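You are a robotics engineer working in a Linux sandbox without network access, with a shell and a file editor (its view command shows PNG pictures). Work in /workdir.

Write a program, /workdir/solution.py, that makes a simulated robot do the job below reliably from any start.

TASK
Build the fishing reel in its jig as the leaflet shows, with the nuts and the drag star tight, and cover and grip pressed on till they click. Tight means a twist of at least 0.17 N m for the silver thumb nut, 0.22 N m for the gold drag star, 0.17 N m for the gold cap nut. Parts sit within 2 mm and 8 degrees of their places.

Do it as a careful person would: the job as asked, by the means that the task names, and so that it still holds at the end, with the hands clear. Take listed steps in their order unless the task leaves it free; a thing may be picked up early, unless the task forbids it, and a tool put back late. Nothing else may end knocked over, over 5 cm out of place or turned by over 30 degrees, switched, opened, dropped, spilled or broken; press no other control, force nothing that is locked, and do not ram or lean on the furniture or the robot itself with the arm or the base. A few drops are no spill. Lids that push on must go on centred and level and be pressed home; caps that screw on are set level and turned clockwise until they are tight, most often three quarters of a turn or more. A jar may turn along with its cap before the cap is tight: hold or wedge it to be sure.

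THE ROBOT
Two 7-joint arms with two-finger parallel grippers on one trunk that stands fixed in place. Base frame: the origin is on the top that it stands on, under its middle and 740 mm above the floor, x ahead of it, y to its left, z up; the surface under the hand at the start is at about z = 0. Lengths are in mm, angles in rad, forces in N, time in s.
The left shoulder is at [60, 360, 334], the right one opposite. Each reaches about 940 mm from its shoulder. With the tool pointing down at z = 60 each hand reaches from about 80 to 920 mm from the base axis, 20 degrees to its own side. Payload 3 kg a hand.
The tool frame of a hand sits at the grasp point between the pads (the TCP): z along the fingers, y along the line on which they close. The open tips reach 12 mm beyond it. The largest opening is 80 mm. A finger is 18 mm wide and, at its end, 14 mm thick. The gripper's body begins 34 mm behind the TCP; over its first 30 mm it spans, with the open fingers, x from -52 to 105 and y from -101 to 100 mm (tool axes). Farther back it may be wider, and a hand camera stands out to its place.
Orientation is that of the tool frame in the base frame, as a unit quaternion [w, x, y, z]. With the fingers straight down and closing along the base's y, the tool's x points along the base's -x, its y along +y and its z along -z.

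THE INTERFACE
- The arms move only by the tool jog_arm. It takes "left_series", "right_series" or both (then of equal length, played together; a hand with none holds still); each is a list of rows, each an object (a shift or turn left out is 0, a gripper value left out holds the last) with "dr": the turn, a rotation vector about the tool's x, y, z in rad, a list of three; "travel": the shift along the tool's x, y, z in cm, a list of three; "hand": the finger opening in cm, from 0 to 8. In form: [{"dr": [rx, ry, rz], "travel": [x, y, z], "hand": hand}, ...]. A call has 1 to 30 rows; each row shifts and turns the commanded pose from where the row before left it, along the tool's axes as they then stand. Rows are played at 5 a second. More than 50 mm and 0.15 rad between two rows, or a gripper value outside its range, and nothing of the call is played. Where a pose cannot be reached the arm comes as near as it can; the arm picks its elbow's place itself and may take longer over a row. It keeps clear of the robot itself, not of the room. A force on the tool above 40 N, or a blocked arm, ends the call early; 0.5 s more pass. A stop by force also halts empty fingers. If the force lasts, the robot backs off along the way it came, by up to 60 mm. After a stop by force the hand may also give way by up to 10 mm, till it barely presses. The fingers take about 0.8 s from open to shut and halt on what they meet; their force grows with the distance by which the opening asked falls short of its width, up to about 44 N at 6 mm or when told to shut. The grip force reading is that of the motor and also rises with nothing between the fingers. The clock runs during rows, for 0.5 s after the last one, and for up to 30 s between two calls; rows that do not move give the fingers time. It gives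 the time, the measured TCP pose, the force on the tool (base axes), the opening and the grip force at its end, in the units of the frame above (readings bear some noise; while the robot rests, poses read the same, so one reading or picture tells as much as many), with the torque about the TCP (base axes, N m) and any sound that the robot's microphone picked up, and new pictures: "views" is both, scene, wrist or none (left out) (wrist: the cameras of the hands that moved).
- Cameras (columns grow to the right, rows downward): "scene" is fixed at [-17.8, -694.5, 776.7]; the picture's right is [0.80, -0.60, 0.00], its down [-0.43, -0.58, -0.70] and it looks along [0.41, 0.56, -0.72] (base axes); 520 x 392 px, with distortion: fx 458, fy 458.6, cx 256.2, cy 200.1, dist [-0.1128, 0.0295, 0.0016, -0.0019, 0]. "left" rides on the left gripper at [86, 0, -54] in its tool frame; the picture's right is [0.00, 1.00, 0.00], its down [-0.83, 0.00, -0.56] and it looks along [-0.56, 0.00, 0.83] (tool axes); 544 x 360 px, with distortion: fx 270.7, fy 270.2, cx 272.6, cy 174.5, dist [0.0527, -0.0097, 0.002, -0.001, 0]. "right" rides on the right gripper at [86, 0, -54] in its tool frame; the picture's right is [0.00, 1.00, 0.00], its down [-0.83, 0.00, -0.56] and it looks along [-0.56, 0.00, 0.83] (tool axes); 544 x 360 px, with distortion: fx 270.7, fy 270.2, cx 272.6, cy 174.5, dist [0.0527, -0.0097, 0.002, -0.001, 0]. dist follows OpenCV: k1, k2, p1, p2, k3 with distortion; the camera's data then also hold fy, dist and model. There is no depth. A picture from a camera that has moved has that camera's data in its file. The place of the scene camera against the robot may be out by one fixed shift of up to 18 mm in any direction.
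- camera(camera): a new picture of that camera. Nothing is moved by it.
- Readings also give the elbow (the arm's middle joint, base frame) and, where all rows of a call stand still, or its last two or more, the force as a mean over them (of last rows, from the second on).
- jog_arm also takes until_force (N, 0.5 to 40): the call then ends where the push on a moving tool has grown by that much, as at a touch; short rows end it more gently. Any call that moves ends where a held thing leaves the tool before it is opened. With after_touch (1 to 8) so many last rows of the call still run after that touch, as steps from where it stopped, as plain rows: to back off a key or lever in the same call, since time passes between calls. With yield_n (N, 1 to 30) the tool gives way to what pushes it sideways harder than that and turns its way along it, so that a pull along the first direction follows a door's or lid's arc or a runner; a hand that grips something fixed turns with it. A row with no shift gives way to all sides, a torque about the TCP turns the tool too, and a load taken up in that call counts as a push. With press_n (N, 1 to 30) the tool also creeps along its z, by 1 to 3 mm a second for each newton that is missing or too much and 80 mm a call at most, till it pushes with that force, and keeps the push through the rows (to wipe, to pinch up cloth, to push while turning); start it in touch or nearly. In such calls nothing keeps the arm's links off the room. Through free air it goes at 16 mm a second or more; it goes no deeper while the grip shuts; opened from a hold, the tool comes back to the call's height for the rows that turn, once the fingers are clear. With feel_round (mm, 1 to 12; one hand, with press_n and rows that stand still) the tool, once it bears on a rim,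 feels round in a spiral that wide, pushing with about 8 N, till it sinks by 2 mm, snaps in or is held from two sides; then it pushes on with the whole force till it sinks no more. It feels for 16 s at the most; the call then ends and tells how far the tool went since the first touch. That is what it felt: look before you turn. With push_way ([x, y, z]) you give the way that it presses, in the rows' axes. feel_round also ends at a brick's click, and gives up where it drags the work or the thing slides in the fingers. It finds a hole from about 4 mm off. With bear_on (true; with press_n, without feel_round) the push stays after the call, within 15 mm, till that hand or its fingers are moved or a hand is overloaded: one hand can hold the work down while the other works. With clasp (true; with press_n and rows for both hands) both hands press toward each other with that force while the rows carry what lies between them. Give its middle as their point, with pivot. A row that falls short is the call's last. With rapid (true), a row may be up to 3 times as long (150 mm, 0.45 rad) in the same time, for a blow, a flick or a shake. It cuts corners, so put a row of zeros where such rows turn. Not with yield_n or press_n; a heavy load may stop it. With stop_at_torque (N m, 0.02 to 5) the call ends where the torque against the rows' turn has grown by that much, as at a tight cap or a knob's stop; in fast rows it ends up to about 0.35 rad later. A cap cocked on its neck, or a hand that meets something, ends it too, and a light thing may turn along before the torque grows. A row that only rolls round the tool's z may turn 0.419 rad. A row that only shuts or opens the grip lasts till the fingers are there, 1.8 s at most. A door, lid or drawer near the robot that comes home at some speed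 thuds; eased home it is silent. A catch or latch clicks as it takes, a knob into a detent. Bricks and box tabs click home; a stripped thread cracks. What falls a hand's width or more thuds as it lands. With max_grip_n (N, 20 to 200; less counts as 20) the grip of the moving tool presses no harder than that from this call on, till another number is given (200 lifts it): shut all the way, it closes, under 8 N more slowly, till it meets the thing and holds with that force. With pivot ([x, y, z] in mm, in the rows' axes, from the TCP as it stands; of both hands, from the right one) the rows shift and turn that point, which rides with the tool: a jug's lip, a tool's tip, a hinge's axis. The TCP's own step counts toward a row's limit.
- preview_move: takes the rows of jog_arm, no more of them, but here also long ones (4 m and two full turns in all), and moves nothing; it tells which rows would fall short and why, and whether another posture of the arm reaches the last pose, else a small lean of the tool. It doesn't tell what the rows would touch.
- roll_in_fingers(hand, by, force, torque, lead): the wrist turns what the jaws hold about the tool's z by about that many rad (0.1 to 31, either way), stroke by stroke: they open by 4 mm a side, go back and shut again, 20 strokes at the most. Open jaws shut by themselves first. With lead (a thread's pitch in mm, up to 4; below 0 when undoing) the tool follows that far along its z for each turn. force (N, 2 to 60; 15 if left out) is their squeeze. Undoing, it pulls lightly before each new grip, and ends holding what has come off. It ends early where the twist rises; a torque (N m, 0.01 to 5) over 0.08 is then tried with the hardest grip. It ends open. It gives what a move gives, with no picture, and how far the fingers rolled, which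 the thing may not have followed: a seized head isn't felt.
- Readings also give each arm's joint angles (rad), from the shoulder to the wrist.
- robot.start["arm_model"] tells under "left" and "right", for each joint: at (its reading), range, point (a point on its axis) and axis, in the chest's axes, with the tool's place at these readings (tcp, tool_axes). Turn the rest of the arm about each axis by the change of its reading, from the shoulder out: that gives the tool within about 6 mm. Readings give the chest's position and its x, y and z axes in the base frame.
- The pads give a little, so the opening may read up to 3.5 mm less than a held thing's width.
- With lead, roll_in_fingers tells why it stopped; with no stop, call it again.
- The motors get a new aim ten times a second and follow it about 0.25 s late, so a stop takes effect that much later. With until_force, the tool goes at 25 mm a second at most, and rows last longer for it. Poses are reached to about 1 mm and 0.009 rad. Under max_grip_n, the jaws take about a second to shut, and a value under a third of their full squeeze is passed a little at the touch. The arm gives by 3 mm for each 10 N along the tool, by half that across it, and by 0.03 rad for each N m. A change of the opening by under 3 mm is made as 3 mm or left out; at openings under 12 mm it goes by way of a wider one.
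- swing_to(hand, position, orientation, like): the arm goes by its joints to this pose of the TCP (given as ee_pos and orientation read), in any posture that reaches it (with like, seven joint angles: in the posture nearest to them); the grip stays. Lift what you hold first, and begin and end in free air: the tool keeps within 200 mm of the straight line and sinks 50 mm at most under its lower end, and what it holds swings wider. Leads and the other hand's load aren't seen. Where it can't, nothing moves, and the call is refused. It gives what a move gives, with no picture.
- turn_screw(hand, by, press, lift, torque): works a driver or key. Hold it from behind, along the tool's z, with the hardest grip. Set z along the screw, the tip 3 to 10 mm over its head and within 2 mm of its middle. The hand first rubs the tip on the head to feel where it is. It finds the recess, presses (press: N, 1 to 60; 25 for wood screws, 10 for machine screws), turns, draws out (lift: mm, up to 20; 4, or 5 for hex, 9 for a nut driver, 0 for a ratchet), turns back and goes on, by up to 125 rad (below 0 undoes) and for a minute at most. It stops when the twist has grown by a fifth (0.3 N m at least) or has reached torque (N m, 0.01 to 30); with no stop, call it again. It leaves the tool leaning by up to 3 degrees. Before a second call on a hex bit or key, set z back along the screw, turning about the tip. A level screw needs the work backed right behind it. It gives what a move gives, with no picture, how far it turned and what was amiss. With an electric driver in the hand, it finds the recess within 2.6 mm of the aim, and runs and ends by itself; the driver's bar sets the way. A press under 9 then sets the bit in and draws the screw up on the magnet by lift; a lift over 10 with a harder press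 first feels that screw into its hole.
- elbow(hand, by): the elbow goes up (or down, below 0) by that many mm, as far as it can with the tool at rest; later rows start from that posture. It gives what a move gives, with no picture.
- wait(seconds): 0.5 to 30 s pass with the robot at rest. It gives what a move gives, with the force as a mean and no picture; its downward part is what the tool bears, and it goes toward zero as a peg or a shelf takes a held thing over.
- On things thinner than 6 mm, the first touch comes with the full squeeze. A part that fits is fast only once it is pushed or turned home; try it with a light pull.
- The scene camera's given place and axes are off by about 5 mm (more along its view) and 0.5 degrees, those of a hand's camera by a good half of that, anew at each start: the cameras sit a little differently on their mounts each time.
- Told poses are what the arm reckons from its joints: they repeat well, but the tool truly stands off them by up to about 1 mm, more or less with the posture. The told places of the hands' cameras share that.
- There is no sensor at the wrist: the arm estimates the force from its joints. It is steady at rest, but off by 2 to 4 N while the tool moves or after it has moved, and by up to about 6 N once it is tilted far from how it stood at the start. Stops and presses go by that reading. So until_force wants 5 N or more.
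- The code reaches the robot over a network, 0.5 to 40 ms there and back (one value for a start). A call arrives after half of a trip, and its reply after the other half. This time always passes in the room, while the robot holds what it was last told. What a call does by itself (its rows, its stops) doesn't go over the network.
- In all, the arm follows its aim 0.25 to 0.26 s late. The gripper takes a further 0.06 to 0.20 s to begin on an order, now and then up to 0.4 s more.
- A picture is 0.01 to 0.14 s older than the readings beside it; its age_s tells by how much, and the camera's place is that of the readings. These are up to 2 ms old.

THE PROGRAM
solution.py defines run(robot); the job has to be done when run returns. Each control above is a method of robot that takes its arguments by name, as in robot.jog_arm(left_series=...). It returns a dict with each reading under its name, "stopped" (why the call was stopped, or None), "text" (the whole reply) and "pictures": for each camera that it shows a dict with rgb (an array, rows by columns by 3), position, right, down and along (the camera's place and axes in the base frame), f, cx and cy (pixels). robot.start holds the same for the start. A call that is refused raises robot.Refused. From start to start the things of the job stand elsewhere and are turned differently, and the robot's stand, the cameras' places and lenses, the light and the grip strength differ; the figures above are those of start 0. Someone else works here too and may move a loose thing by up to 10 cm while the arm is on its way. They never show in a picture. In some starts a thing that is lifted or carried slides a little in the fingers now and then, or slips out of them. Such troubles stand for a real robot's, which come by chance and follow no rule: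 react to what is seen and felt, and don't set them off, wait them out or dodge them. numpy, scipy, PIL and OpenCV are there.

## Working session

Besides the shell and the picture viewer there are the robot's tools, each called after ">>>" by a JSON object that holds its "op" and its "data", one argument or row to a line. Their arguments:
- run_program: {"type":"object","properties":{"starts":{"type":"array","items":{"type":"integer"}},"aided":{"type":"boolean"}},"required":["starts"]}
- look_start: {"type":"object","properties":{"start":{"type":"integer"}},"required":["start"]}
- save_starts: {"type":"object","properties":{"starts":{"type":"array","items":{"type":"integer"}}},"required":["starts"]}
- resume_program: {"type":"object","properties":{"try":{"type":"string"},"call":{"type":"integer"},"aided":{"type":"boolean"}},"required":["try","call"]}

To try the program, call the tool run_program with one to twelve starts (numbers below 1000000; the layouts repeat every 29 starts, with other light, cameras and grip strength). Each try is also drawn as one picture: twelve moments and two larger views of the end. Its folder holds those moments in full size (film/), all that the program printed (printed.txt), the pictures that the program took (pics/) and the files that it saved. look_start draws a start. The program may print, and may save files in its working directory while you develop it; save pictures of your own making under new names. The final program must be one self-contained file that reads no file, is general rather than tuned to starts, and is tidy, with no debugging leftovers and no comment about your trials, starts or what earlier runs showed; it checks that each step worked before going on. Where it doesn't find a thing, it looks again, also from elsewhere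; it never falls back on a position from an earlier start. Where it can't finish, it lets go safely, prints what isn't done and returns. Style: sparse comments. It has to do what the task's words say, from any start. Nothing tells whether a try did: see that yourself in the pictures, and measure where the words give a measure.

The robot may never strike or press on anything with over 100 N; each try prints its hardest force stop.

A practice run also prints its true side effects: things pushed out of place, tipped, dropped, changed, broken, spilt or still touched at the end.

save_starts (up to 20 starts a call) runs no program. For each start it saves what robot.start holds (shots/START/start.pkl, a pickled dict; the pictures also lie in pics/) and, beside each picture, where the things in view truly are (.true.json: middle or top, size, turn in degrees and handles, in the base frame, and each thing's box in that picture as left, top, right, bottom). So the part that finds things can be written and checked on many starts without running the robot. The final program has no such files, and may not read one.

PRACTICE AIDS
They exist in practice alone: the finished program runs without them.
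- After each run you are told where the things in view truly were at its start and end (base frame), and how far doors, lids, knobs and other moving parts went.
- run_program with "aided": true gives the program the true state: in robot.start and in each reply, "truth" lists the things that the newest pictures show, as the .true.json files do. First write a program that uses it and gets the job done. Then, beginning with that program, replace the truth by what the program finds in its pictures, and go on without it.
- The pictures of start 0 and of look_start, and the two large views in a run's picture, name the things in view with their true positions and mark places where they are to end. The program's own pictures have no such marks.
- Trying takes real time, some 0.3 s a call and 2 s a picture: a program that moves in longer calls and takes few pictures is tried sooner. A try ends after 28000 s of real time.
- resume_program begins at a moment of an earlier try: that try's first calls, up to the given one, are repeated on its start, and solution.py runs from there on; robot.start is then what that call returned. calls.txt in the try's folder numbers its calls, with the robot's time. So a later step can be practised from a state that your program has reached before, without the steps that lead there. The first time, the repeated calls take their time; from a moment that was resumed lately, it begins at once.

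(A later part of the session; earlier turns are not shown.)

```bash
cd /workdir/dev; cat work.py devlib.py devrun.py exp.py fake.py load.py show.py
```

```text
class Job:
    def __init__(self, robot):
        self.room, readings = Room(), dict(robot.start)
        self.arms = [Arm(robot, readings, hand, self.room) for hand in ("left", "right")]
        self.arms[0].other, self.arms[1].other = self.arms[::-1]
        self.bench, self.planner = Bench(self.arms, self.room), Planner(self.arms, self.room)

    def host(self, step):
        return next(t for t in (self.room.jig, *self.room.built) if t.kind == step.host)

    def seat(self, step):
        host = self.host(step).pose
        at = apply(host, np.array([*step.at, (step.entry - host[2, 3])]))
        return pose([*at[:2], step.seat]) @ spin(yaw_of(host))

    def choose(self, part, step):
        """A plan that puts the part in its place, or else one that sets it down more handily."""
        screw = step.finish == "screw"
        goals = self.seat(step) @ twins(part.kind, 36 if screw else None)
        direct = self.planner.plan(part, goals, step.lean, step.drop, step.entry - step.seat + 20, (2 if part.kind in SPINS else 1.2) * STROKE * screw, 9 + 3 * part.moves)
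        if direct:
            return direct, True
        for down in downs_of(part):
            aside = self.planner.plan(part, self.planner.rest_goals(part, down), drop=3)
            if aside:
                return aside, False
        raise Trouble(f"the {part.kind} cannot be taken hold of")

    def pick(self, part, plan, earlier):
        arm, planned = plan.arm, part.pose
        arm.grip(plan.gap)
        views = self.bench.stereo(arm, shifted(plan.pick, Z * HOVER), plan.pick_joints, part.middle, [part])
        if self.bench.shown(part, views[-1:])[0] < 0.1:
            raise Trouble(f"the {part.kind} was moved")
        self.bench.review(views, part)
        self.bench.shown(part, earlier + views)
        settle(part, earlier + views, self.room, [0.8] * len(earlier) + [0.08] * len(views))
        tool = part.pose @ inv(planned) @ plan.pick
        log("pick", part.kind, "shift", part.middle - apply(planned, part.shape.middle), "tilt", np.degrees(tilt_of(part.pose)), "q", quality(part, views), [sharpness(part.shape, part.pose, [v]) for v in earlier + views])
        for view in views:
            note(view, "pick", [part])
        arm.move(shifted(tool, Z * 30), shifted(tool, Z * 12), until_force=12)
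        reply = arm.jog(tool, step=3, until_force=8)
        if arm.tool[2, 3] - tool[2, 3] > 2.5:
            raise Trouble(f"something is in the way at the {part.kind}")
        arm.grip(0)
        log("  gap", arm.gap, plan.width, arm.read("finger_force"), (inv(tool) @ arm.tool)[:3, 3], arm.read("contact_force"), reply["stopped"])
        if not -3 < arm.gap - plan.width < 2:
            raise Trouble(f"the {part.kind} is not held as it should be")
        self.room.parts.remove(part)
        held = inv(arm.tool) @ part.pose
        arm.load, arm.load_gap = part, arm.gap
        arm.load_pose = shifted(held, Y * ((inv(plan.pick) @ planned)[1, 3] - held[1, 3]))
        arm.load_seen = self.in_hand(arm, arm.look(), arm.load_pose)
        arm.move(shifted(arm.aim, Z * HOVER), step=12)

    def in_hand(self, arm, view, guess):
        """Where the picture shows the held part, in the tool's frame."""
        shape = arm.load.shape
        view.screen([])
        found = climb(lambda p: total(shape, view.tool @ p, [view]), guess[None], inv(guess)[:3, 3], (2, 0, 4, 0, 0.1, 0), 10)[0]
        fits = [refine(shape, view.tool @ p, [view], (0.5, 0.3, 2, 0.003, 0.05, 0.003), slack=0.01, axes=view.tool) for p in (guess, found)]
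        marks = [sharpness(shape, fit, [view]) + 0.5 * quality(Thing(arm.load.kind, fit), [view])[0] for fit in fits]
        fit = inv(view.tool) @ fits[int(marks[1] > marks[0] + 0.03)]
        log("  in hand", [[(inv(view.tool) @ f @ inv(guess))[:3, 3], np.degrees(rotvec((inv(view.tool) @ f @ inv(guess))[:3, :3]))[1]] for f in fits], marks, "gap", arm.gap)
        note(view, "held", [Thing(arm.load.kind, view.tool @ fit)])
        return fit

    def has_slid(self, arm, view):
        seen = self.in_hand(arm, view, arm.load_seen)
        before, now = (view.project(apply(view.tool @ p, arm.load.shape.corners)) for p in (arm.load_seen, seen))
        log("   px", np.linalg.norm(now - before, axis=1).mean())
        if np.linalg.norm(now - before, axis=1).mean() < 120:
            return False
        arm.load_pose, arm.load_seen = seen @ inv(arm.load_seen) @ arm.load_pose, seen
        return True

    def lowest_hover(self, arm, tool, q, rise):
        tools = shifted(tool, (rise + np.arange(0, 130, 8.0))[:, None] * Z)
        joints, slack = arm.chain.solve(tools, q, rounds=20)
        ok = (arm.free_room(joints, arm.other.home) > 12) & (slack > 0.03)
        best = ok.argmax() if ok.any() else (slack > 0.03).sum() - 1
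        return tools[best], joints[best]

    def set_down(self, arm):
        goal, q = self.planner.put_down(arm)
        hover, q = self.lowest_hover(arm, goal @ inv(arm.load_pose), q, 25)
        arm.other.park()
        arm.travel(q, hover)
        self.has_slid(arm, arm.look())
        tool = goal @ inv(arm.load_pose)
        arm.move(pose([*tool[:2, 3], hover[2, 3]], tool[:3, :3]), shifted(tool, Z * 10), until_force=12)
        arm.jog(shifted(tool, -Z * 2), step=2, until_force=6)
        part = self.let_go(arm, hover)
        part.pose, part.moves = goal, part.moves + 1
        self.room.parts.append(part)

    def let_go(self, arm, hover):
        part, arm.load = arm.load, None
        arm.grip(max(arm.load_gap + 7, 13))
        arm.jog(shifted(arm.aim, Z * max(10, hover[2, 3] - arm.aim[2, 3])), step=12, until_force=15)
        return part

    def mount(self, arm, plan, step, twin):
        part, host = arm.load, self.host(step)
        depth = step.entry - step.seat
        hover, q = self.lowest_hover(arm, self.seat(step) @ twin @ inv(arm.load_pose), plan.place_joints, depth + 25)
        views = self.bench.stereo(arm, hover, q, self.seat(step)[:3, 3] + Z * depth, [host])
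        self.has_slid(arm, views[-1])
        for view in views:
            view.screen([*(t for t in self.room.built if t.middle[2] > host.pose[2, 3] and t is not host), Thing(part.kind, view.tool @ arm.load_pose)])
        before = host.pose
        host.pose = refine(host.shape, host.pose, views, (1, 1, 0.5, 0.001, 0.001, 0.01), (3, 2, 1.5, 1.5), 0.08)
        log("  host", host.kind, host.pose[:3, 3] - before[:3, 3], np.degrees(rotvec(host.pose[:3, :3] @ before[:3, :3].T)), [sharpness(host.shape, host.pose, [v]) for v in views])
        for view in views:
            note(view, "host", [host])
        for _ in range(3):
            tool = self.seat(step) @ twin @ inv(arm.load_pose)
            arm.move(pose([*tool[:2, 3], max(arm.aim[2, 3], tool[2, 3] + depth + 6)], tool[:3, :3]), shifted(tool, Z * (depth + 6)), step=5, until_force=10)
            if not self.has_slid(arm, arm.look()):
                break
        checkpoint(self, "entry", plan=plan, twin=twin, tool=tool, hover=hover)
        self.insert(arm, plan, step, tool, hover, twin)

    def lower(self, arm, height, pace=2.0):
        """Go straight down; False if the part bears on something before."""
        for _ in range(12):
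            reply = arm.jog(shifted(arm.aim, Z * (height - arm.aim[2, 3])), step=pace, until_force=8)
            level = arm.tool[2, 3]
            log("   lower", level - height, arm.read("contact_force"), (reply["stopped"] or "")[:60], heard(reply))
            if level < height + 1:
                return True
            arm.jog(shifted(arm.aim, Z * (level - 2.5 - arm.aim[2, 3])), step=1.25)
            if arm.tool[2, 3] > level - 1:
                break
        return False

    def feel(self, arm, centre):
        """Bear lightly on the rim and circle outward until the part sinks."""
        level = arm.tool[2, 3]
        angles = np.sqrt(np.arange(20, 1000, 14.0))
        spiral = centre + np.c_[np.cos(angles), np.sin(angles)] * angles[:, None] * 0.1
        for i, arc in enumerate(np.array_split(spiral, len(spiral) // 3)):
            arm.jog(*pose(np.c_[arc, np.full(len(arc), level - 2.2)], arm.aim[:3, :3]))
            if arm.tool[2, 3] < level - 1.1:
                log("   felt", i, arm.tool[:2, 3] - centre, arm.read("contact_force"))
                arm.jog(pose([*arm.tool[:2, 3], level - 2.2], arm.aim[:3, :3]))
                return True
        log("   felt nothing")
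        return False

    def stroke(self, arm, axis, start, q, pitch):
        """Take hold anew and turn clockwise; returns the angle turned, and whether the twist stopped it."""
        arm.grip(arm.gap + 9)
        arm.swing(start, q)
        log("    back", arm.tool[:3, 3] - start[:3, 3], np.degrees(rotvec(arm.tool[:3, :3] @ start[:3, :3].T)), arm.joints, arm.readings["time_s"])
        arm.grip(0, FIRM)
        arc = [shifted(axis @ spin(-a) @ inv(axis) @ start, -Z * a * (pitch / 2 / np.pi + 0.2)) for a in np.linspace(0, STROKE, 11)[1:]]
        reply = arm.jog(*arc, stop_at_torque=0.28, pivot=((inv(start) @ axis)[:3, 3] * [1, 1, 0]).tolist())
        log("    end", arm.tool[:3, 3] - arc[-1][:3, 3], arm.joints, arm.read("torque"), heard(reply))
        return yaw_of(start @ inv(arm.tool)), bool(reply["stopped"])

    def screw(self, arm, step, tool, pitch):
        axis, start, q = self.seat(step), shifted(tool, Z * (arm.tool[2, 3] - tool[2, 3])), arm.joints
        arm.load, total, quick = None, 0.0, 0
        while total < 9 * 2 * np.pi and quick < 3:
            begin = (total + 0.1) % STROKE - 0.1 if step.kind in SPINS else 0.0
            begin -= STROKE * (step.kind == "star")
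            grasp = shifted(axis @ spin(-begin) @ inv(axis) @ start, -Z * min(pitch * total / 2 / np.pi, start[2, 3] - tool[2, 3]))
            turned, stopped = self.stroke(arm, axis, grasp, q + np.eye(7)[6] * begin, pitch)
            total, quick = total + turned, (quick + 1) * (stopped and turned < 0.22)
            arm.look()
            log("   stroke", np.degrees(begin), np.degrees(turned), stopped, total / 2 / np.pi, arm.gap, arm.read("contact_force"), arm.tool[2, 3] - tool[2, 3], yaws(step.kind, arm))

    def press(self, arm, step, gap):
        """Push the part home with the fingertips."""
        top = self.seat(step)[:3, 3] + Z * shape_of(step.kind).high[2]
        tips = np.vstack(finger_clouds(gap)[:2]) @ arm.aim[:3, :3].T
        tool = pose(top - tips[tips[:, 2] < tips[:, 2].min() + 1.5].mean(0), arm.aim[:3, :3])
        arm.grip(gap)
        arm.move(pose([*tool[:2, 3], arm.aim[2, 3]], tool[:3, :3]), until_force=10)
        arm.jog(tool, step=3, until_force=7)
        for i in range(20):
            reply = arm.jog(shifted(arm.aim, -Z))
            log("   press", arm.tool[:3, 3] - tool[:3, 3], arm.read("contact_force"), heard(reply), reply["stopped"])
            if reply["stopped"] or arm.read("contact_force")[2] > 31:
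                break
        arm.jog(shifted(arm.aim, Z * 45), step=10)

    def insert(self, arm, plan, step, tool, hover, twin):
        release = tool[2, 3] + (max(plan.drop, 3) if not step.finish else 0)
        for _ in range(4):
            if self.lower(arm, release, 2) or arm.tool[2, 3] < tool[2, 3] + max(4, step.entry - step.seat - 1.5) or not self.feel(arm, tool[:2, 3]):
                break
        log("  inserted", arm.tool[:3, 3] - tool[:3, 3], "drop", plan.drop, yaws(step.kind, arm))
        if arm.tool[2, 3] > max(release + 3, tool[2, 3] + step.entry - step.seat - 1.5):
            raise Trouble(f"the {step.kind} does not go in")
        place, part = arm.tool @ arm.load_pose, arm.load
        checkpoint(self, "in", plan=plan, twin=twin, tool=tool, hover=hover)
        if step.finish == "screw":
            self.screw(arm, step, self.seat(step) @ twin @ plan.hold, 1.25 if step.kind == "star" else 1.0)
            arm.load = part
        self.let_go(arm, hover)
        if step.finish == "click":
            self.press(arm, step, 24 * (step.kind == "cover"))
        self.check(arm, part, step, place)

    def check(self, arm, part, step, place):
        part.pose = pose(self.seat(step)[:3, 3]) @ spin(yaw_of(place) if place[2, 2] > 0 else yaw_of(self.seat(step)))
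        self.room.built.append(part)
        views = []
        for slope in (50, 35):
            views += self.bench.scout.look_at(part.middle, 160, views, slope, [arm], [part])
        self.bench.shown(part, views)
        places = shifted(part.pose, np.arange(-3, step.entry - step.seat + 8)[:, None] * Z)
        scores = gain(part.shape, places, views)
        fit = refine(part.shape, places[scores.argmax()], views, (1, 1, 2, 0.02, 0.02, 0.05))
        log("  check", fit[:3, 3] - part.pose[:3, 3], np.degrees(rotvec(fit[:3, :3] @ part.pose[:3, :3].T)), quality(part, views), sharpness(part.shape, fit, views), "best", scores.argmax() - 3, truth(part.kind, self.room.jig.pose))
        for view in views:
            note(view, "check", [part])

    def recover(self):
        for arm in self.arms:
            if arm.load and arm.gap < arm.load_gap - 2:
                self.bench.missing.append(arm.load.kind)
                arm.load = None
                arm.grip(30)
                arm.jog(shifted(arm.aim, Z * 40), until_force=15)
                self.bench.search(arm.tool[:3, 3])
            elif arm.load:
                raise Trouble("still held")
            elif not arm.parked:
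                arm.grip(max(arm.gap + 7, 13))
                arm.jog(shifted(arm.aim, Z * 40), step=12, until_force=15)

    def install(self, step):
        for attempt in range(6):
            try:
                if step.kind not in [p.kind for p in self.room.parts]:
                    self.bench.search()
                part = next((p for p in self.room.parts if p.kind == step.kind), None)
                if not part:
                    break
                views = self.bench.inspect(part)
                for view in views:
                    note(view, "inspect", [part])
                t0 = time.process_time()
                plan, direct = self.choose(part, step)
                log("plan", part.kind, part.middle, np.degrees(tilt_of(part.pose)), direct, plan.cost, plan.arm.hand, "drop", plan.drop, "hold", plan.hold[:3, 3], "lean", np.degrees(np.arcsin(plan.hold[2, 0])), "cpu", time.process_time() - t0)
                twin = inv(self.seat(step)) @ plan.goal
                part.pose = plan.pick @ inv(plan.hold)
                self.pick(part, plan, views)
                if direct:
                    return self.mount(plan.arm, plan, step, twin)
                self.set_down(plan.arm)
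            except Trouble as trouble:
                log("TROUBLE", trouble)
                self.recover()
        raise Trouble(f"the {step.kind} is not in place")
import pickle, time, traceback, glob, os, sys
np.set_printoptions(suppress=True, precision=2, legacy='1.25', linewidth=200)
NAMES={'brass spool bush':'bush','green braid spool':'spool','reel foot':'foot','frame pillar':'pillar','reel head plate':'head plate','steel pinion':'pinion','brass main gear':'gear','black drag washer':'black washer','steel drag washer':'steel washer','flanged drag sleeve':'sleeve','crank arm':'crank','silver thumb nut':'nut','black gear cover':'cover','gold drag star':'star','gold cap nut':'cap','black crank grip':'grip'}
DEV=dict(n=0,step=0,shots=[],t0=time.time(),calls=0,time=0)
def _fmt(a):
    if isinstance(a,(float,np.floating)): return f'{a:.2f}'
    if isinstance(a,(list,tuple)): return '('+' '.join(map(_fmt,a))+')'
    if isinstance(a,np.ndarray): return _fmt(a.tolist())
    return str(a)
def log(*a): open('log.txt','a').write(' '.join(map(_fmt,a))+'\n')
def truth(kind,jig): return [(t['centre']-jig[:3,3],t['size']) for t in DEV['last'].get('truth') or [] if NAMES.get(t['name'])==kind and np.linalg.norm((t['centre']-jig[:3,3])[:2])<70]
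def heard(reply): return {k:v for k,v in reply.items() if not k.startswith(('left','right','chest','stopped','time_s','text','pictures','truth'))} or ''
def yaws(kind,arm): return [(t['centre'],t['yaw'],t['tilt']) for t in DEV.get('truth') or [] if NAMES.get(t['name'])==kind and np.linalg.norm((t['centre']-arm.tool[:3,3]))<60]
_call=Arm.call
def _c(self,name,**kw):
    try: r=_call(self,name,**kw)
    except Trouble as e:
        open('trace.txt','a').write(f"  refused {self.hand} {name} {_fmt(kw.get('position',''))} like {_fmt(kw.get('like',''))} from {_fmt(self.joints)} {e}\n"); raise
    DEV['calls']+=1; DEV['last']=r; DEV['truth']=r.get('truth') or DEV.get('truth')
    if name!='camera':
        o={k:(len(v) if k.endswith('series') else _fmt(v)) for k,v in kw.items() if k not in('hand','orientation')}
        open('trace.txt','a').write(f"{DEV['calls']} {r.get('time_s')} {self.hand} {name} {o} -> {_fmt(self.tool[:3,3])} q {_fmt(self.joints)} F {_fmt(self.read('contact_force'))} gap {self.gap} {heard(r)} {(r['stopped'] or '')[:110]}\n")
    if r.get('stopped') and ('limit' in r['stopped'] or 'block' in r['stopped']): log('!! FORCE',DEV['calls'],self.hand,name,r['stopped'][:120])
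    return r
Arm.call=_c
_look=Arm.look
def _rec(self):
    v=_look(self); p=dict(DEV['last']['pictures'][self.hand]); v.raw=p['rgb']; v.n=DEV['n']; DEV['n']+=1
    DEV['shots'].append(dict(p,n=v.n,hand=self.hand,tool=v.tool,gap=v.gap,mount=self.mount.copy(),white=self.white,bare=np.packbits(v.bare),truth=DEV['last'].get('truth'),notes=[],load=self.load and (self.load.kind,self.load_pose))); v.rec=DEV['shots'][-1]
    return v
Arm.look=_rec
def note(view,tag,things): view.rec['notes'].append((tag,[(t.kind,t.pose.copy()) for t in things]))
def flush():
    if DEV['shots']: pickle.dump(DEV['shots'],open(f"shots_{DEV['step']:02d}_{DEV['shots'][0]['n']:03d}.pkl",'wb')); DEV['shots']=[]
def checkpoint(job,tag,**kw):
    rd=job.arms[0].readings; room=job.room; T=lambda ts:[(t.kind,t.pose,t.moves) for t in ts]
    if 'plan' in kw: kw['plan']=tuple(kw['plan']._replace(arm=kw['plan'].arm.hand))
    st=dict(tag=tag,step=DEV['step'],calls=DEV['calls'],n=DEV['n'],rd={k:v for k,v in rd.items() if k!='pictures'},jig=room.jig.pose,leaflet=room.leaflet.pose,boards=T(room.boards),parts=T(room.parts),built=T(room.built),mat=room.mat,missing=job.bench.missing,
            arms=[(a.mount,a.white,a.aim,a.load and a.load.kind,a.load_pose,a.load_seen,a.load_gap) for a in job.arms],kw=kw)
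    pickle.dump(st,open(f"state_{DEV['calls']:04d}.pkl",'wb')); log('== call',DEV['calls'],tag,DEV['step'],'t',rd['time_s'],'real',time.time()-DEV['t0'])
def restore(robot):
    key=lambda r:(round(r['time_s'],1),tuple(np.round(r['left_joint angles'],2)),tuple(np.round(r['right_joint angles'],2)))
    S=[pickle.load(open(f,'rb')) for f in sorted(glob.glob('/workdir/runs/*/state_*.pkl'),key=os.path.getmtime)[::-1][:1500]]
    if 'time_s' in robot.start: st=min(S,key=lambda s:abs(s['rd']['time_s']-robot.start['time_s'])/50+sum(np.abs(np.array(s['rd'][k])-robot.start[k]).sum() for k in ('left_joint angles','right_joint angles') if k in robot.start))
    else: st=min(S,key=lambda s:abs(s['calls']-RESUME_CALL))
    class R:
        Refused=robot.Refused; start=dict({**st['rd'],**{k:v for k,v in robot.start.items() if k!='pictures'}},pictures={h:dict(rgb=np.full((360,544,3),99,np.uint8)) for h in('left','right')})
        def __getattr__(s,k): return getattr(robot,k)
    job=Job(R()); room=job.room
    def U(ts):
        out=[Thing(k,p) for k,p,_ in ts]
        for t,x in zip(out,ts): t.moves=x[2]
        return out
    room.jig,room.leaflet,room.boards,room.parts,room.built,room.mat=Thing('jig',st['jig']),Thing('leaflet',st['leaflet']),U(st['boards']),U(st['parts']),U(st['built']),st['mat']; job.bench.missing=st['missing']
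    for a,(m,w,aim,k,lp,*x) in zip(job.arms,st['arms']): a.mount,a.white,a.aim,a.load,a.load_pose,a.load_seen,a.load_gap=m,w,aim,k and Thing(k,a.tool@lp),lp,*(x or (lp,20))
    if 'plan' in st['kw']: p=Plan(*st['kw']['plan']); st['kw']['plan']=p._replace(arm=job.arms[p.arm=='right'])
    DEV.update(step=st['step'],calls=st['calls'],n=st['n']); log('resumed',st['tag'],st['step'],st['calls'],st['rd']['time_s'],robot.start.get('time_s'))
    return job,st
def teller(arm,tool,kind):
    def tell(tag,r,look=False):
        T=''
        if look:
            v=arm.look(); T=[(t['centre'],t['yaw'],t['tilt']) for t in DEV['last']['truth'] if NAMES.get(t['name'])==kind and np.linalg.norm((t['centre']-arm.tool[:3,3]))<60]
        log(tag,(r['stopped'] or '')[:100],'off',arm.tool[:3,3]-tool[:3,3],'roll',np.degrees(rotvec(tool[:3,:3].T@arm.tool[:3,:3])),'F',arm.read('contact_force'),'T',arm.read('torque'),'gap',arm.gap,heard(r),T)
    return tell
LAST=6
def run(robot):
    try:
        if robot.start.get('time_s',1)>0:
            job,st=restore(robot)
            if st['tag']=='entry':
                k=st['kw']; job.insert(k['plan'].arm,k['plan'],STEPS[st['step']],k['tool'],k['hover'],k['twin']); flush(); DEV['step']+=1
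        else:
            job=Job(robot); job.bench.learn(); flush()
            log('mat',job.room.mat,'jig',job.room.jig.pose[:2,3],'missing',job.bench.missing)
        while DEV['step']<LAST:
            job.arms[0].call('wait',seconds=0.5); checkpoint(job,'step'); job.install(STEPS[DEV['step']]); flush(); DEV['step']+=1
        for a in job.arms: a.park()
    except Exception: log(traceback.format_exc())
    flush(); print('end at step',DEV['step'])
def run(robot):
    try:
        job,st=restore(robot); k=st['kw']
        if st['tag']=='entry': job.insert(k['plan'].arm,k['plan'],STEPS[st['step']],k['tool'],k['hover'],k['twin']); flush(); DEV['step']+=1
        while DEV['step']<19:
            job.arms[0].call('wait',seconds=0.5); checkpoint(job,'step'); job.install(STEPS[DEV['step']]); flush(); DEV['step']+=1
        job.arms[0].call('wait',seconds=0.5); checkpoint(job,'step')
    except Exception: log(traceback.format_exc())
    flush()
# dev: kinematic stand-in for the robot, for dry runs
import pickle,glob,json
class Fake:
    class Refused(Exception): pass
    def __init__(s,k):
        s.start=pickle.load(open(f'/workdir/shots/{k}/start.pkl','rb')); s.r=dict(s.start); s.n=0
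        s.ch={h:Chain(s.start['arm_model'][h],np.array(s.start['chest position']),s.start['chest axes']) for h in('left','right')}
        s.truth=[t for f in glob.glob(f'/workdir/shots/{k}/pics/*.true.json') for t in json.load(open(f))['things']]+[dict(name='reel tail plate',centre=[285,0,60])]
        s.r['stopped']=None
    def set(s,h,q):
        T=s.ch[h].forward(q)[0][0]; s.n+=1
        s.r.update({h+'_joint angles':list(q),h+'_ee_pos':list(T[:3,3]),h+'_orientation':Rotation.from_matrix(T[:3,:3]).as_quat(scalar_first=True)}); return dict(s.r)
    def swing_to(s,hand,position,orientation,like): return s.set(hand,np.array(like))
    def jog_arm(s,**kw):
        for h in('left','right'):
            q=np.array(s.r[h+'_joint angles']); T=s.ch[h].forward(q)[0][0]
            for r in kw.get(h+'_series',[]):
                T=T@pose(np.array(r.get('travel',[0,0,0]))*10,turn(r.get('dr',[0,0,0])))
                if 'hand' in r: s.r[h+'_finger_gap']=r['hand']*10
                q=s.ch[h].solve(T,q,rounds=8)[0][0]
            s.set(h,q)
        return dict(s.r)
    def camera(s,camera): return dict(s.r,truth=s.truth)
# dev: build Views from recorded shots
import pickle,sys,time,glob,os,json
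for f in 'geo shape parts steps view hand kin room arm match find scout plan'.split(): exec(open(f'/workdir/dev/{f}.py').read())
sys.path.insert(0,'/workdir/dev'); from mos import mosaic
NAMES={'brass spool bush':'bush','green braid spool':'spool','reel foot':'foot','frame pillar':'pillar','reel head plate':'head plate','steel pinion':'pinion','brass main gear':'gear','black drag washer':'black washer','steel drag washer':'steel washer','flanged drag sleeve':'sleeve','crank arm':'crank','silver thumb nut':'nut','black gear cover':'cover','gold drag star':'star','gold cap nut':'cap','black crank grip':'grip'}
RUNS=['010_start8','010_start14']+[f'011_start{k}' for k in (0,4,5,8,9,11,12,16,17,18)]
def load(run,tags=None):
    k=int(run.split('start')[1]); S=pickle.load(open(f'/workdir/runs/{run}/shots.pkl','rb')); st=pickle.load(open(f'/workdir/shots/{k}/start.pkl','rb'))
    ch={h:Chain(st['arm_model'][h],np.array(st['chest position']),st['chest axes']) for h in('left','right')}
    M={h:np.eye(4) for h in ch}; V=[]
    for n,s in enumerate(S):
        if tags and s['tag'] not in tags: continue
        h=s['cam']; v=View(s,h,s['tools'][h],s['gaps'][h],M[h],white_of(st['pictures'][h])); v.s=s; v.tag=s['tag']; v.n=n
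        for c in finger_clouds(v.gap): v.cover(v.bare,apply(v.tool,c),4)
        for g in ch:
            _,b,r=link_balls(ch[g],ch[g].solve(s['tools'][g],swivel=0.)[0])
            for p,q in list(zip(b[0],r))[:15]: v.cover(v.bare,p+q*OUTLOOKS[::5],4)
        V.append(v)
    return V,M
def draw(v,things,im=None,sc=1,col=(255,0,255)):
    if im is None: im=cv2.resize(v.s['rgb'],None,fx=sc,fy=sc,interpolation=cv2.INTER_CUBIC)
    for t in things:
        i=t.shape.seen_edges(apply(inv(t.pose),v.eye))[0]; P=apply(t.pose,t.shape.point[i]); P=P[apply(inv(v.frame),P)[:,2]>5]
        for x,y in np.round((v.project(P)+.5)*sc-.5).astype(int):
            if 0<=x<im.shape[1] and 0<=y<im.shape[0]: im[y,x]=col
    return im
def scene(run,tags):
    V,M=load(run,tags); c=pickle.load(open(f'/workdir/runs/{run}/cal.pkl','rb'))
    for h in M: M[h][:]=c['M'][h]
    room=Room(); st=pickle.load(open(f'/workdir/shots/{run.split("start")[1]}/start.pkl','rb')); room.arms=[Arm(None,st,h,room) for h in('left','right')]; room.arms[0].other,room.arms[1].other=room.arms[::-1]; room.jig=Thing('jig',c['jig']); room.leaflet=Thing('leaflet',c['lf']); room.boards=[Thing(k,p) for k,p in zip(('left board','right board'),c['B'])]
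    y=c['jig'][1,3]; room.mat=np.array([[0,y-600],[700,y+600]])
    for v in V:
        for a,b in (((700,-900),(700,y+600)),((-200,y+600),(700,y+600)),((-200,y-600),(700,y-600))):
            for p,q in zip(np.linspace(a,b,12)[:-1],np.linspace(a,b,12)[1:]):
                o=np.array([0,-400,0.]) if a[1]==y-600 and b[1]==a[1] else Z*280
                v.cover(v.bare,np.array([[*p,0],[*q,0],[*p,0]+o,[*q,0]+o]),1)
    return V,room
def truth_of(V): return list({(t['name'],tuple(t['centre'])):t for v in V for t in v.s['truth'] or [] if t['name'] in NAMES}.values())
# usage: show.py run n1 n2 ... [crop]  -> /tmp/m.png ; without numbers lists the shots
exec(open('/workdir/dev/load.py').read())
np.set_printoptions(suppress=True,legacy='1.25',precision=1,linewidth=200)
def shots(run): return {s['n']:s for f in sorted(glob.glob(f'/workdir/runs/{run}/shots_*.pkl')) for s in pickle.load(open(f,'rb'))}
def view_of(s):
    v=View(s,s['hand'],s['tool'],s['gap'],s['mount'],s['white']); v.s=s; v.bare=np.unpackbits(s['bare']).reshape(360,544); v.free=v.bare.copy(); return v
if __name__=='__main__' and sys.argv[0].endswith('show.py'):
    S=shots(sys.argv[1]); a=sys.argv[2:]; crop='crop' in a; raw='raw' in a; ns=[int(x) for x in a if x.isdigit()]
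    if not ns:
        for n,s in S.items():
            if s['notes'] or 'all' in a: print(n,s['hand'],s['tool'][:3,3],[(t,[k for k,_ in th]) for t,th in s['notes']])
    ims=[]
    for n in ns:
        s=S[n]; v=view_of(s); T=[Thing(k,p) for _,th in s['notes'] for k,p in th]
        if crop and T:
            c=v.project(T[0].middle); r=int(np.clip(1.3*T[0].shape.radius*270/np.linalg.norm(T[0].middle-v.eye),35,130)); sc=max(2,round(240/r))
            im=draw(v,[] if raw else T,sc=sc); x,y=np.clip(c,r,v.size-r).astype(int); im=cv2.resize(im[(y-r)*sc:(y+r)*sc,(x-r)*sc:(x+r)*sc],(480,480),interpolation=cv2.INTER_AREA)
        else: im=draw(v,[] if raw else T)
        im=np.ascontiguousarray(im); cv2.putText(im,f"{n} {' '.join(t for t,_ in s['notes'])}",(4,16),0,0.5,(255,255,0),1); ims.append(im)
    if ims:
        h=max(i.shape[0] for i in ims); w=max(i.shape[1] for i in ims); ims=[np.pad(i,((0,h-i.shape[0]),(0,w-i.shape[1]),(0,0))) for i in ims]; c=min(3,len(ims)) if len(ims)!=4 else 2
        ims+=[0*ims[0]]*(-len(ims)%c); cv2.imwrite('/tmp/m.png',np.vstack([np.hstack(ims[i:i+c]) for i in range(0,len(ims),c)])[...,::-1])
def state(run,call=None):
    f=sorted(glob.glob(f'/workdir/runs/{run}/state_*.pkl')); st=pickle.load(open(f[-1] if call is None else f'/workdir/runs/{run}/state_{call:04d}.pkl','rb'))
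    rd=dict(st['rd'],pictures={h:dict(rgb=np.full((360,544,3),99,np.uint8)) for h in('left','right')}); room=Room(); arms=[Arm(None,rd,h,room) for h in('left','right')]; arms[0].other,arms[1].other=arms[::-1]
    U=lambda ts:[Thing(k,p) for k,p,*_ in ts]
    room.jig,room.leaflet,room.boards,room.parts,room.built,room.mat=Thing('jig',st['jig']),Thing('leaflet',st['leaflet']),U(st['boards']),U(st['parts']),U(st['built']),st['mat']
    return room,arms,st
```

```bash
cd /tmp; cat t42.py; echo ------; cat t43.py; echo ------; cat t44.py; echo ------; cat t45.py
```

```text
exec(open('/workdir/dev/show.py').read())
exec(open('/workdir/dev/bench.py').read()); exec(open('/workdir/dev/work.py').read())
import cProfile,pstats
def job_of(run,call):
    room,arms,st=state(run,call); j=Job.__new__(Job); j.room,j.arms=room,arms; j.planner=Planner(arms,room); return j,st
if sys.argv[0].endswith('t42.py'):
  pr=cProfile.Profile()
  for run,call in (('025_start2',1576),('026_start2',1905),('014_start2',92),('014_start8',92)):
    j,st=job_of(run,call); step=STEPS[st['step']]; part=next(p for p in j.room.parts if p.kind==step.kind)
    t=time.process_time(); pr.enable(); plan,direct=j.choose(part,step); pr.disable()
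    print(step.kind,direct,round(plan.cost,2),plan.arm.hand,plan.hold[:3,3],np.degrees(np.arcsin(plan.hold[2,0])).round(),round(time.process_time()-t,1))
  pstats.Stats(pr).sort_stats('cumtime').print_stats(22)
------
exec(open('/workdir/dev/show.py').read())
def fit(shape,view,p): return refine(shape, view.tool @ p, [view], (0.5, 0.3, 1, 0.003, 0.04, 0.003), (3,2,1.5,1.5), 0.01, axes=view.tool)
def slide(kind,view,seen,ways):
    shape=shape_of(kind); view.screen([])
    guesses=shifted(seen,np.vstack([np.outer(np.arange(2.,13),unit(w*[1,0,1])) for w in ways]))
    sc=total(shape,view.tool@guesses,[view])
    fits=[fit(shape,view,p) for p in (seen,*guesses[np.argsort(-sc)[:3]])]
    marks=[sharpness(shape,f,[view])+0.5*quality(Thing(kind,f),[view])[0] for f in fits]
    k=1+int(np.argmax(marks[1:])); d=lambda f:(apply(inv(view.tool)@f,shape.middle)-apply(seen,shape.middle))
    return d(fits[0]),d(fits[k]),marks[0],marks[k]
for run in ['013_start0','014_start0','014_start2','014_start4','016_start2','022_start2','024_start2','026_start2']:
    try: S=shots(run)
    except Exception as e: continue
    last=None
    for n,s in S.items():
        if not s.get('load') or not any(t=='held' for t,_ in s['notes']): continue
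        kind,lp=s['load']; v=view_of(s); v.screen([])
        if last!=(kind,lp.tobytes()):
            last=(kind,lp.tobytes()); seen=inv(v.tool)@fit(shape_of(kind),v,lp); g0=-v.tool[2,:3]; continue
        g=-v.tool[2,:3]; a=slide(kind,v,seen,[g0,g]); b=slide(kind,v,shifted(seen,-4*unit(g*[1,0,1])),[g0,g])
        T=[t for t in s['truth'] or [] if NAMES.get(t['name'])==kind and np.linalg.norm(t['centre']-v.tool[:3,3])<70]
        tr=(T[0]['centre']-apply(v.tool@lp,shape_of(kind).middle))@v.tool[:3,:3] if T else None
        print(run[:3],n,kind[:8].ljust(8),'true',tr,'| none:',a[0][::2],a[1][::2],f'{a[3]-a[2]:+.2f}','| slid',(4*g[::2]).round(1),b[0][::2],b[1][::2],f'{b[3]-b[2]:+.2f}')
------
exec(open('/workdir/dev/show.py').read())
S=shots('014_start2'); A=deg(np.arange(-180,180,1.))
def blobs(place,views):
    rings=np.array([[np.c_[circle(r,*at),np.full(20,10)] for r in (1.3,4.4)] for at in LONG_RODS+SHORT_RODS])
    places=place@spin(A); worth=0
    for view in views:
        cells=view.cells(view.project(from_tools(places,rings.reshape(-1,3))))
        tones=view.tone[cells].reshape(len(places),4,2,20,3)
        step=np.linalg.norm(np.median(tones[:,:,0]-tones[:,:,1],2),axis=2)*view.free[cells].reshape(len(places),4,-1).all(2)
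        worth+=(step/(step+0.5)).sum(1)
    return worth
def rep(sc,place,true_yaw):
    k=sc.argmax(); far=np.abs(wrap(A-A[k]))>deg(5)
    return f'{np.degrees(wrap(yaw_of(place)+A[k]-true_yaw)):.1f} z {(sc[k]-np.median(sc))/sc.std():.1f} 2nd {(sc[far].max()-np.median(sc))/sc.std():.1f}'
def both(place,V,y):
    t=time.process_time(); a=rep(blobs(place,V),place,y); t1=time.process_time()
    return a+f' ({t1-t:.1f}s)'
for ns in ((94,95),(96,97)):
    V=[view_of(S[n]) for n in ns]; p=S[ns[0]]['notes'][0][1][0][1]
    print(ns,np.degrees(yaw_of(p)),both(p,V,deg(1)))
for run in RUNS:
    try: V,room=scene(run,['close','survey'])
    except FileNotFoundError: continue
    T=[t for t in truth_of(V) if NAMES[t['name']]=='head plate']
    if not T: continue
    t=T[-1]
    W=[v for v in V if v.frames(np.array(t['centre']),-20) and any(u['name']==t['name'] and u['centre']==t['centre'] for u in v.s['truth'] or [])]
    W=sorted(W,key=lambda v:np.linalg.norm(v.eye-t['centre']))[:2]
    if not W: continue
    for v in W: v.screen(room.things())
    part=Thing('head plate',pose(np.array(t['centre'])-Z*37.5)@spin(deg(t['yaw']+90+8))); settle(part,W,room)
    print(run,t['tilt'],[int(np.linalg.norm(v.eye-t['centre'])) for v in W],f"settle {np.degrees(wrap(yaw_of(part.pose)-deg(t['yaw']+90))):.1f}",both(part.pose,W,deg(t['yaw']+90)))
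------
exec(open('/workdir/dev/show.py').read())
def mark(kind,place,views): return sharpness(shape_of(kind),place,views)+0.5*quality(Thing(kind,place),views)[0]
def judge(kind,seat,views,depth):
    shape=shape_of(kind)
    turns=spin(deg(np.arange(0,72,3))) if kind=='star' else np.eye(4)[None]
    places=shifted(seat@turns,np.arange(0,depth+8,1.5)[:,None,None]*Z)
    ev,most,shown=tally(shape,places.reshape(-1,4,4),views); sc=(ev/np.maximum(most,1)*np.minimum(shown,1)).reshape(len(places),-1)
    best=places[np.arange(len(places)),sc.argmax(1)]; sc=sc.max(1)
    tl=0.06 if kind=='crank' else 0.01
    f0=refine(shape,best[0],views,(0.7,0.7,0.5,tl,tl,0.03),(3,2,1.5))
    hi=[refine(shape,best[k],views,(0.7,0.7,0.5,0.03,0.03,0.03),(3,2,1.5)) for k in 2+np.argsort(-sc[2:])[:4]]
    hi=[f for f in hi if f[2,3]-seat[2,3]>2.2] or [shifted(seat,Z*99)]
    m=[mark(kind,f,views) for f in hi]; k=int(np.argmax(m))
    return f'{f0[2,3]-seat[2,3]:+.1f} m0 {mark(kind,f0,views):.2f} hi {hi[k][2,3]-seat[2,3]:4.1f} {m[k]:.2f}'
C=[]
for run in ['014_start0','014_start4','014_start2','022_start2','024_start2','026_start2']:
    S=shots(run); sts=[pickle.load(open(f,'rb')) for f in sorted(glob.glob(f'runs/{run}/state_*.pkl'))]
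    ch=[n for n,s in S.items() if any(t=='check' for t,_ in s['notes'])]
    for a,b in zip(ch[::2],ch[1::2]):
        st=next((s for s in sts if s['n']>b),None)
        if st is None: continue
        room,_,_=state(run,st['calls']); C.append((run,room,[S[a],S[b]]))
prev=None
for run,room,ss in C:
    part=room.built[-1]; step=STEPS[len(room.built)-1]; part.pose[2,3]=step.seat; depth=step.entry-step.seat
    def views(ss):
        V=[view_of(s) for s in ss]
        for v in V: v.screen(room.things([part]),part)
        return V
    V=views(ss); t=time.process_time()
    out=[judge(part.kind,part.pose,V,depth),judge(part.kind,shifted(part.pose,-5*Z),V,depth)]
    if prev and len(prev[1].built)==len(room.built)-1: out.append(judge(part.kind,part.pose,views(prev[2]),depth))
    print(run[:3],part.kind[:8].ljust(8),' | '.join(out),round(time.process_time()-t,1)); prev=(run,room,ss)
```

```bash
cd /workdir/runs; ls | tail -20 | tr '\n' ' '; grep -n "stroke\|press\|check\|inserted\|lower\|== call" 026_start2/log.txt | cut -c1-210 | awk 'NR<4 || (NR>26 && NR<52) || NR>66' | head -90; grep -h "snap" 026_start2/trace.txt | cut -c1-300 | head -3
```

```text
011_start9 012_start0 012_start2 013_start0 014_start0 014_start2 014_start4 014_start8 015_start2 016_start2 017_start2 018_start2 019_start2 020_start2 021_start2 022_start2 023_start2 024_start2 025_start2 026_start2 2:== call 1577 step 14 t 2202.50 real 5.21
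18:== call 1622 entry 14 t 2297.40 real 156.06
19:   lower 11.74 (1.70 -0.30 1.60) stopped in row 8 (left hand): the force on the tool changed  
60:   stroke -71.93 72.25 False 0.80 50.30 (-0.90 -1.80 1.60) 9.00 (((261.00 3.00 150.00) 35.00 0))
63:   stroke -71.68 72.16 False 1.00 50.30 (-4.00 -3.40 0.10) 8.50 (((261.00 1.00 149.00) -37.00 0))
66:   stroke -71.52 43.11 True 1.12 50.30 (-1.70 -1.90 0.00) 8.50 (((260.00 0.00 149.00) -80.00 0))
69:   stroke -28.41 72.29 False 1.32 50.30 (-3.60 -1.60 2.50) 8.20 (((258.00 1.00 149.00) -152.00 0))
72:   stroke -28.12 72.16 False 1.52 50.30 (-3.70 -0.90 -1.30) 7.60 (((258.00 4.00 149.00) 136.00 0))
75:   stroke -27.96 72.16 False 1.72 50.30 (-1.70 -0.40 2.50) 7.80 (((261.00 4.00 148.00) 63.00 0))
78:   stroke -27.80 17.60 True 1.77 50.30 (0.00 -0.50 -1.40) 7.10 (((261.00 4.00 148.00) 45.00 0))
81:   stroke -10.20 72.09 False 1.97 50.30 (-4.50 -1.40 3.10) 7.90 (((262.00 1.00 148.00) -27.00 0))
84:   stroke -10.11 72.36 False 2.17 50.30 (-2.70 -2.00 3.40) 6.80 (((259.00 0.00 148.00) -99.00 0))
87:   stroke -9.74 17.24 True 2.22 50.30 (0.30 0.20 0.50) 7.30 (((259.00 0.00 148.00) -117.00 0))
90:   stroke -64.50 72.00 False 2.42 50.30 (-2.40 -1.10 2.90) 6.70 (((258.00 2.00 148.00) 171.00 0))
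93:   stroke -64.50 72.16 False 2.62 50.30 (-1.10 -0.60 2.40) 6.50 (((259.00 4.00 147.00) 99.00 0))
96:   stroke -64.34 72.16 False 2.82 50.30 (-2.90 -1.00 2.10) 6.20 (((261.00 3.00 147.00) 27.00 0))
99:   stroke -64.18 72.25 False 3.02 50.30 (-3.00 0.00 1.60) 5.60 (((261.00 1.00 147.00) -46.00 0))
102:   stroke -63.93 72.32 False 3.22 50.30 (-4.30 -0.10 3.70) 5.80 (((259.00 0.00 147.00) -118.00 0))
105:   stroke -63.60 72.16 False 3.42 50.30 (-3.60 -2.10 2.30) 5.60 (((257.00 2.00 146.00) 170.00 0))
108:   stroke -63.44 72.09 False 3.62 50.30 (-4.20 -2.30 1.60) 5.10 (((259.00 4.00 146.00) 98.00 0))
111:   stroke -63.36 72.32 False 3.82 50.30 (-3.70 -6.50 3.00) 5.10 (((261.00 3.00 146.00) 25.00 0))
114:   stroke -63.03 72.00 False 4.02 50.30 (-0.40 -0.80 2.20) 4.90 (((261.00 0.00 146.00) -47.00 0))
117:   stroke -63.03 71.84 False 4.22 50.30 (-0.90 -1.60 2.50) 4.60 (((258.00 0.00 145.00) -119.00 0))
120:   stroke -63.19 72.24 False 4.43 50.30 (0.70 -0.40 0.20) 3.80 (((257.00 2.00 145.00) 168.00 0))
123:   stroke -62.96 72.09 False 4.63 50.30 (-0.20 0.70 0.40) 3.70 (((259.00 4.00 145.00) 96.00 0))
126:   stroke -62.87 72.16 False 4.83 50.30 (-0.70 -4.30 0.20) 3.30 (((261.00 3.00 145.00) 23.00 0))
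129:   stroke -62.71 72.25 False 5.03 50.30 (-1.20 -4.70 2.40) 3.30 (((261.00 0.00 144.00) -49.00 0))
132:   stroke -62.46 72.00 True 5.23 50.30 (-0.70 -0.70 -0.70) 3.00 (((258.00 0.00 144.00) -121.00 0))
173:  check (-0.16 -0.23 -1.62) (0.27 0.71 0.20) (0.36 2.00) 0.16 best -2 (((0.98 -2.61 163.87) (18.00 95.00 30.00)))
174:== call 1905 step 17 t 2710.50 real 1867.09
190:== call 1964 entry 17 t 2821.30 real 2013.57
191:   lower 6.78 (3.60 0.60 3.40) stopped in row 8 (left hand): the force on the tool changed  
192:  inserted (0.11 -0.47 6.78) drop 0.00 (((260.00 0.00 172.00) -33.00 0))
193:== call 1966 in 17 t 2824.50 real 2036.36
196:   stroke 0.00 72.01 False 0.20 23.70 (3.00 1.80 0.10) 7.00 (((260.00 1.00 171.00) -105.00 0))
199:   stroke 0.00 72.35 False 0.40 23.70 (4.10 0.90 1.50) 6.60 (((260.00 1.00 171.00) -178.00 0))
202:   stroke 0.00 72.26 False 0.60 23.70 (4.10 -0.30 1.50) 6.30 (((260.00 1.00 171.00) 111.00 0))
205:   stroke 0.00 72.35 False 0.80 23.30 (1.10 -2.90 -0.30) 6.50 (((260.00 1.00 171.00) 39.00 0))
208:   stroke 0.00 72.10 False 1.00 23.70 (0.80 -0.40 0.10) 6.20 (((260.00 1.00 171.00) -33.00 0))
211:   stroke 0.00 71.85 False 1.20 23.70 (1.50 -2.10 0.30) 5.90 (((259.00 1.00 170.00) -105.00 0))
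214:   stroke 0.00 72.26 False 1.40 23.70 (5.30 -5.00 1.70) 5.70 (((259.00 1.00 170.00) -177.00 0))
217:   stroke 0.00 72.10 False 1.60 23.70 (1.80 -4.20 2.40) 5.80 (((259.00 1.00 170.00) 111.00 0))
220:   stroke 0.00 72.01 False 1.80 23.30 (2.40 -3.10 1.50) 5.70 (((259.00 1.00 170.00) 39.00 0))
223:   stroke 0.00 71.94 False 2.00 23.70 (2.40 -2.90 0.60) 5.20 (((259.00 1.00 170.00) -33.00 0))
226:   stroke 0.00 72.10 False 2.20 23.70 (1.80 0.00 1.90) 5.10 (((260.00 1.00 169.00) -105.00 0))
229:   stroke 0.00 72.10 False 2.40 23.70 (3.00 0.80 -0.30) 4.50 (((260.00 1.00 169.00) -177.00 0))
232:   stroke 0.00 72.10 False 2.60 23.70 (4.30 -2.00 1.20) 4.90 (((260.00 1.00 169.00) 110.00 0))
235:   stroke 0.00 72.10 False 2.80 23.30 (3.00 -0.50 2.10) 4.40 (((260.00 1.00 169.00) 38.00 0))
238:   stroke 0.00 72.10 False 3.00 23.70 (2.20 -2.30 -1.10) 4.10 (((260.00 1.00 169.00) -34.00 0))
241:   stroke 0.00 72.10 False 3.20 23.70 (2.90 -2.90 0.90) 4.10 (((260.00 1.00 169.00) -107.00 0))
244:   stroke 0.00 72.35 False 3.41 23.70 (3.30 -1.60 -0.50) 3.70 (((259.00 1.00 168.00) -179.00 0))
247:   stroke 0.00 72.35 False 3.61 24.10 (3.40 -1.60 2.00) 3.10 (((259.00 1.00 168.00) 109.00 0))
250:   stroke 0.00 72.26 False 3.81 23.30 (4.70 -2.60 2.10) 3.50 (((260.00 1.00 168.00) 37.00 0))
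253:   stroke 0.00 72.35 False 4.01 23.70 (2.30 -1.50 1.90) 3.00 (((260.00 1.00 168.00) -35.00 0))
256:   stroke 0.00 72.26 False 4.21 23.70 (0.00 0.60 0.60) 2.50 (((260.00 1.00 168.00) -108.00 0))
259:   stroke 0.00 71.85 False 4.41 23.30 (2.20 -2.70 0.00) 3.00 (((260.00 1.00 167.00) -180.00 0))
262:   stroke 0.00 72.26 False 4.61 23.70 (3.10 -2.70 1.10) 2.70 (((260.00 1.00 167.00) 108.00 0))
265:   stroke 0.00 72.26 False 4.81 23.30 (4.10 -1.40 1.20) 2.50 (((260.00 1.00 167.00) 36.00 0))
268:   stroke 0.00 72.10 False 5.01 23.70 (2.90 -2.30 0.60) 1.80 (((260.00 1.00 167.00) -37.00 0))
271:   stroke 0.00 71.94 False 5.21 23.70 (2.60 -2.20 2.90) 2.00 (((260.00 1.00 167.00) -109.00 0))
274:   stroke 0.00 72.10 False 5.41 23.30 (0.80 -5.10 0.60) 1.70 (((260.00 1.00 166.00) 179.00 0))
277:   stroke 0.00 71.94 False 5.61 24.10 (3.90 -1.50 0.00) 1.30 (((260.00 1.00 166.00) 107.00 0))
280:   stroke 0.00 72.10 False 5.81 23.70 (3.30 -1.30 -1.40) 0.80 (((260.00 1.00 166.00) 34.00 0))
283:   stroke 0.00 71.69 False 6.01 23.70 (2.40 4.00 2.10) 0.80 (((260.00 1.00 166.00) -38.00 0))
286:   stroke 0.00 9.71 True 6.04 23.70 (2.30 -1.30 0.00) 0.50 (((260.00 1.00 166.00) -42.00 0))
289:   stroke 0.00 11.45 True 6.07 23.30 (4.10 0.40 1.20) 1.60 (((260.00 1.00 166.00) -42.00 0))
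292:   stroke 0.00 3.75 True 6.08 23.70 (3.10 -2.60 0.90) 1.40 (((260.00 0.00 166.00) -39.00 0))
293:  check (0.05 -0.63 0.72) (-0.96 0.68 0.16) (0.72 2.00) 0.42 best 1 (((-25.02 -0.61 165.87) (25.00 25.00 14.00)))
294:== call 2138 step 18 t 3069.30 real 3294.85
304:== call 2165 entry 18 t 3102.10 real 3336.34
305:   lower 1.69 (3.10 -0.30 7.70)  
306:  inserted (0.36 -0.63 1.69) drop 0.00 (((322.00 -2.00 176.00) -100.00 0))
307:== call 2167 in 18 t 3106.30 real 3360.26
308:   press (0.13 -0.42 2.30) (2.80 0.20 4.10)  None
309:   press (-0.27 -0.62 2.20) (4.10 0.30 6.20)  None
310:   press (0.03 -0.92 2.10) (2.40 0.90 8.50)  None
311:   press (0.33 -0.82 2.10) (1.80 0.10 10.70)  None
312:   press (0.33 -0.82 2.00) (0.90 0.50 13.20)  None
313:   press (0.23 -0.82 2.00) (2.50 1.00 15.00)  None
314:   press (0.33 -0.92 1.90) (0.00 1.70 17.70)  None
315:   press (0.23 -0.92 1.90) (1.60 2.30 19.80)  None
316:   press (0.23 -0.52 0.90) (-0.90 3.90 20.40) {'heard': 'snap'} None
317:   press (0.23 -0.52 0.80) (-1.40 3.70 22.40)  None
318:   press (0.13 -0.52 0.80) (0.50 4.40 24.50)  None
319:   press (0.33 -0.72 0.80) (-1.80 5.00 26.80)  None
320:   press (0.23 -0.62 0.80) (-0.50 6.30 28.90)  None
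321:   press (0.43 -1.02 0.80) (-1.40 6.50 30.90)  None
322:   press (0.53 -0.92 0.90) (-1.40 7.30 33.10)  None
323:  check (0.69 -0.71 0.77) (0.51 -0.10 0.14) (0.60 2.00) 0.42 best 2 (((36.98 -3.61 174.87) (28.00 28.00 32.00)))
324:== call 2193 step 19 t 3133.00 real 3483.40
1637 2318.2 left jog_arm {'left_series': 1} -> (257.40 2.60 141.80) q (0.88 0.11 0.04 2.46 0.48 0.97 0.53) F (-0.80 4.30 16.00) gap 24.4 {'heard': 'snap'} 
2181 3121.3 left jog_arm {'left_series': 1} -> (321.50 -1.90 203.10) q (0.97 -0.09 -0.02 2.56 -0.01 0.68 0.91) F (-0.90 3.90 20.40) gap 0.0 {'heard': 'snap'} 
```

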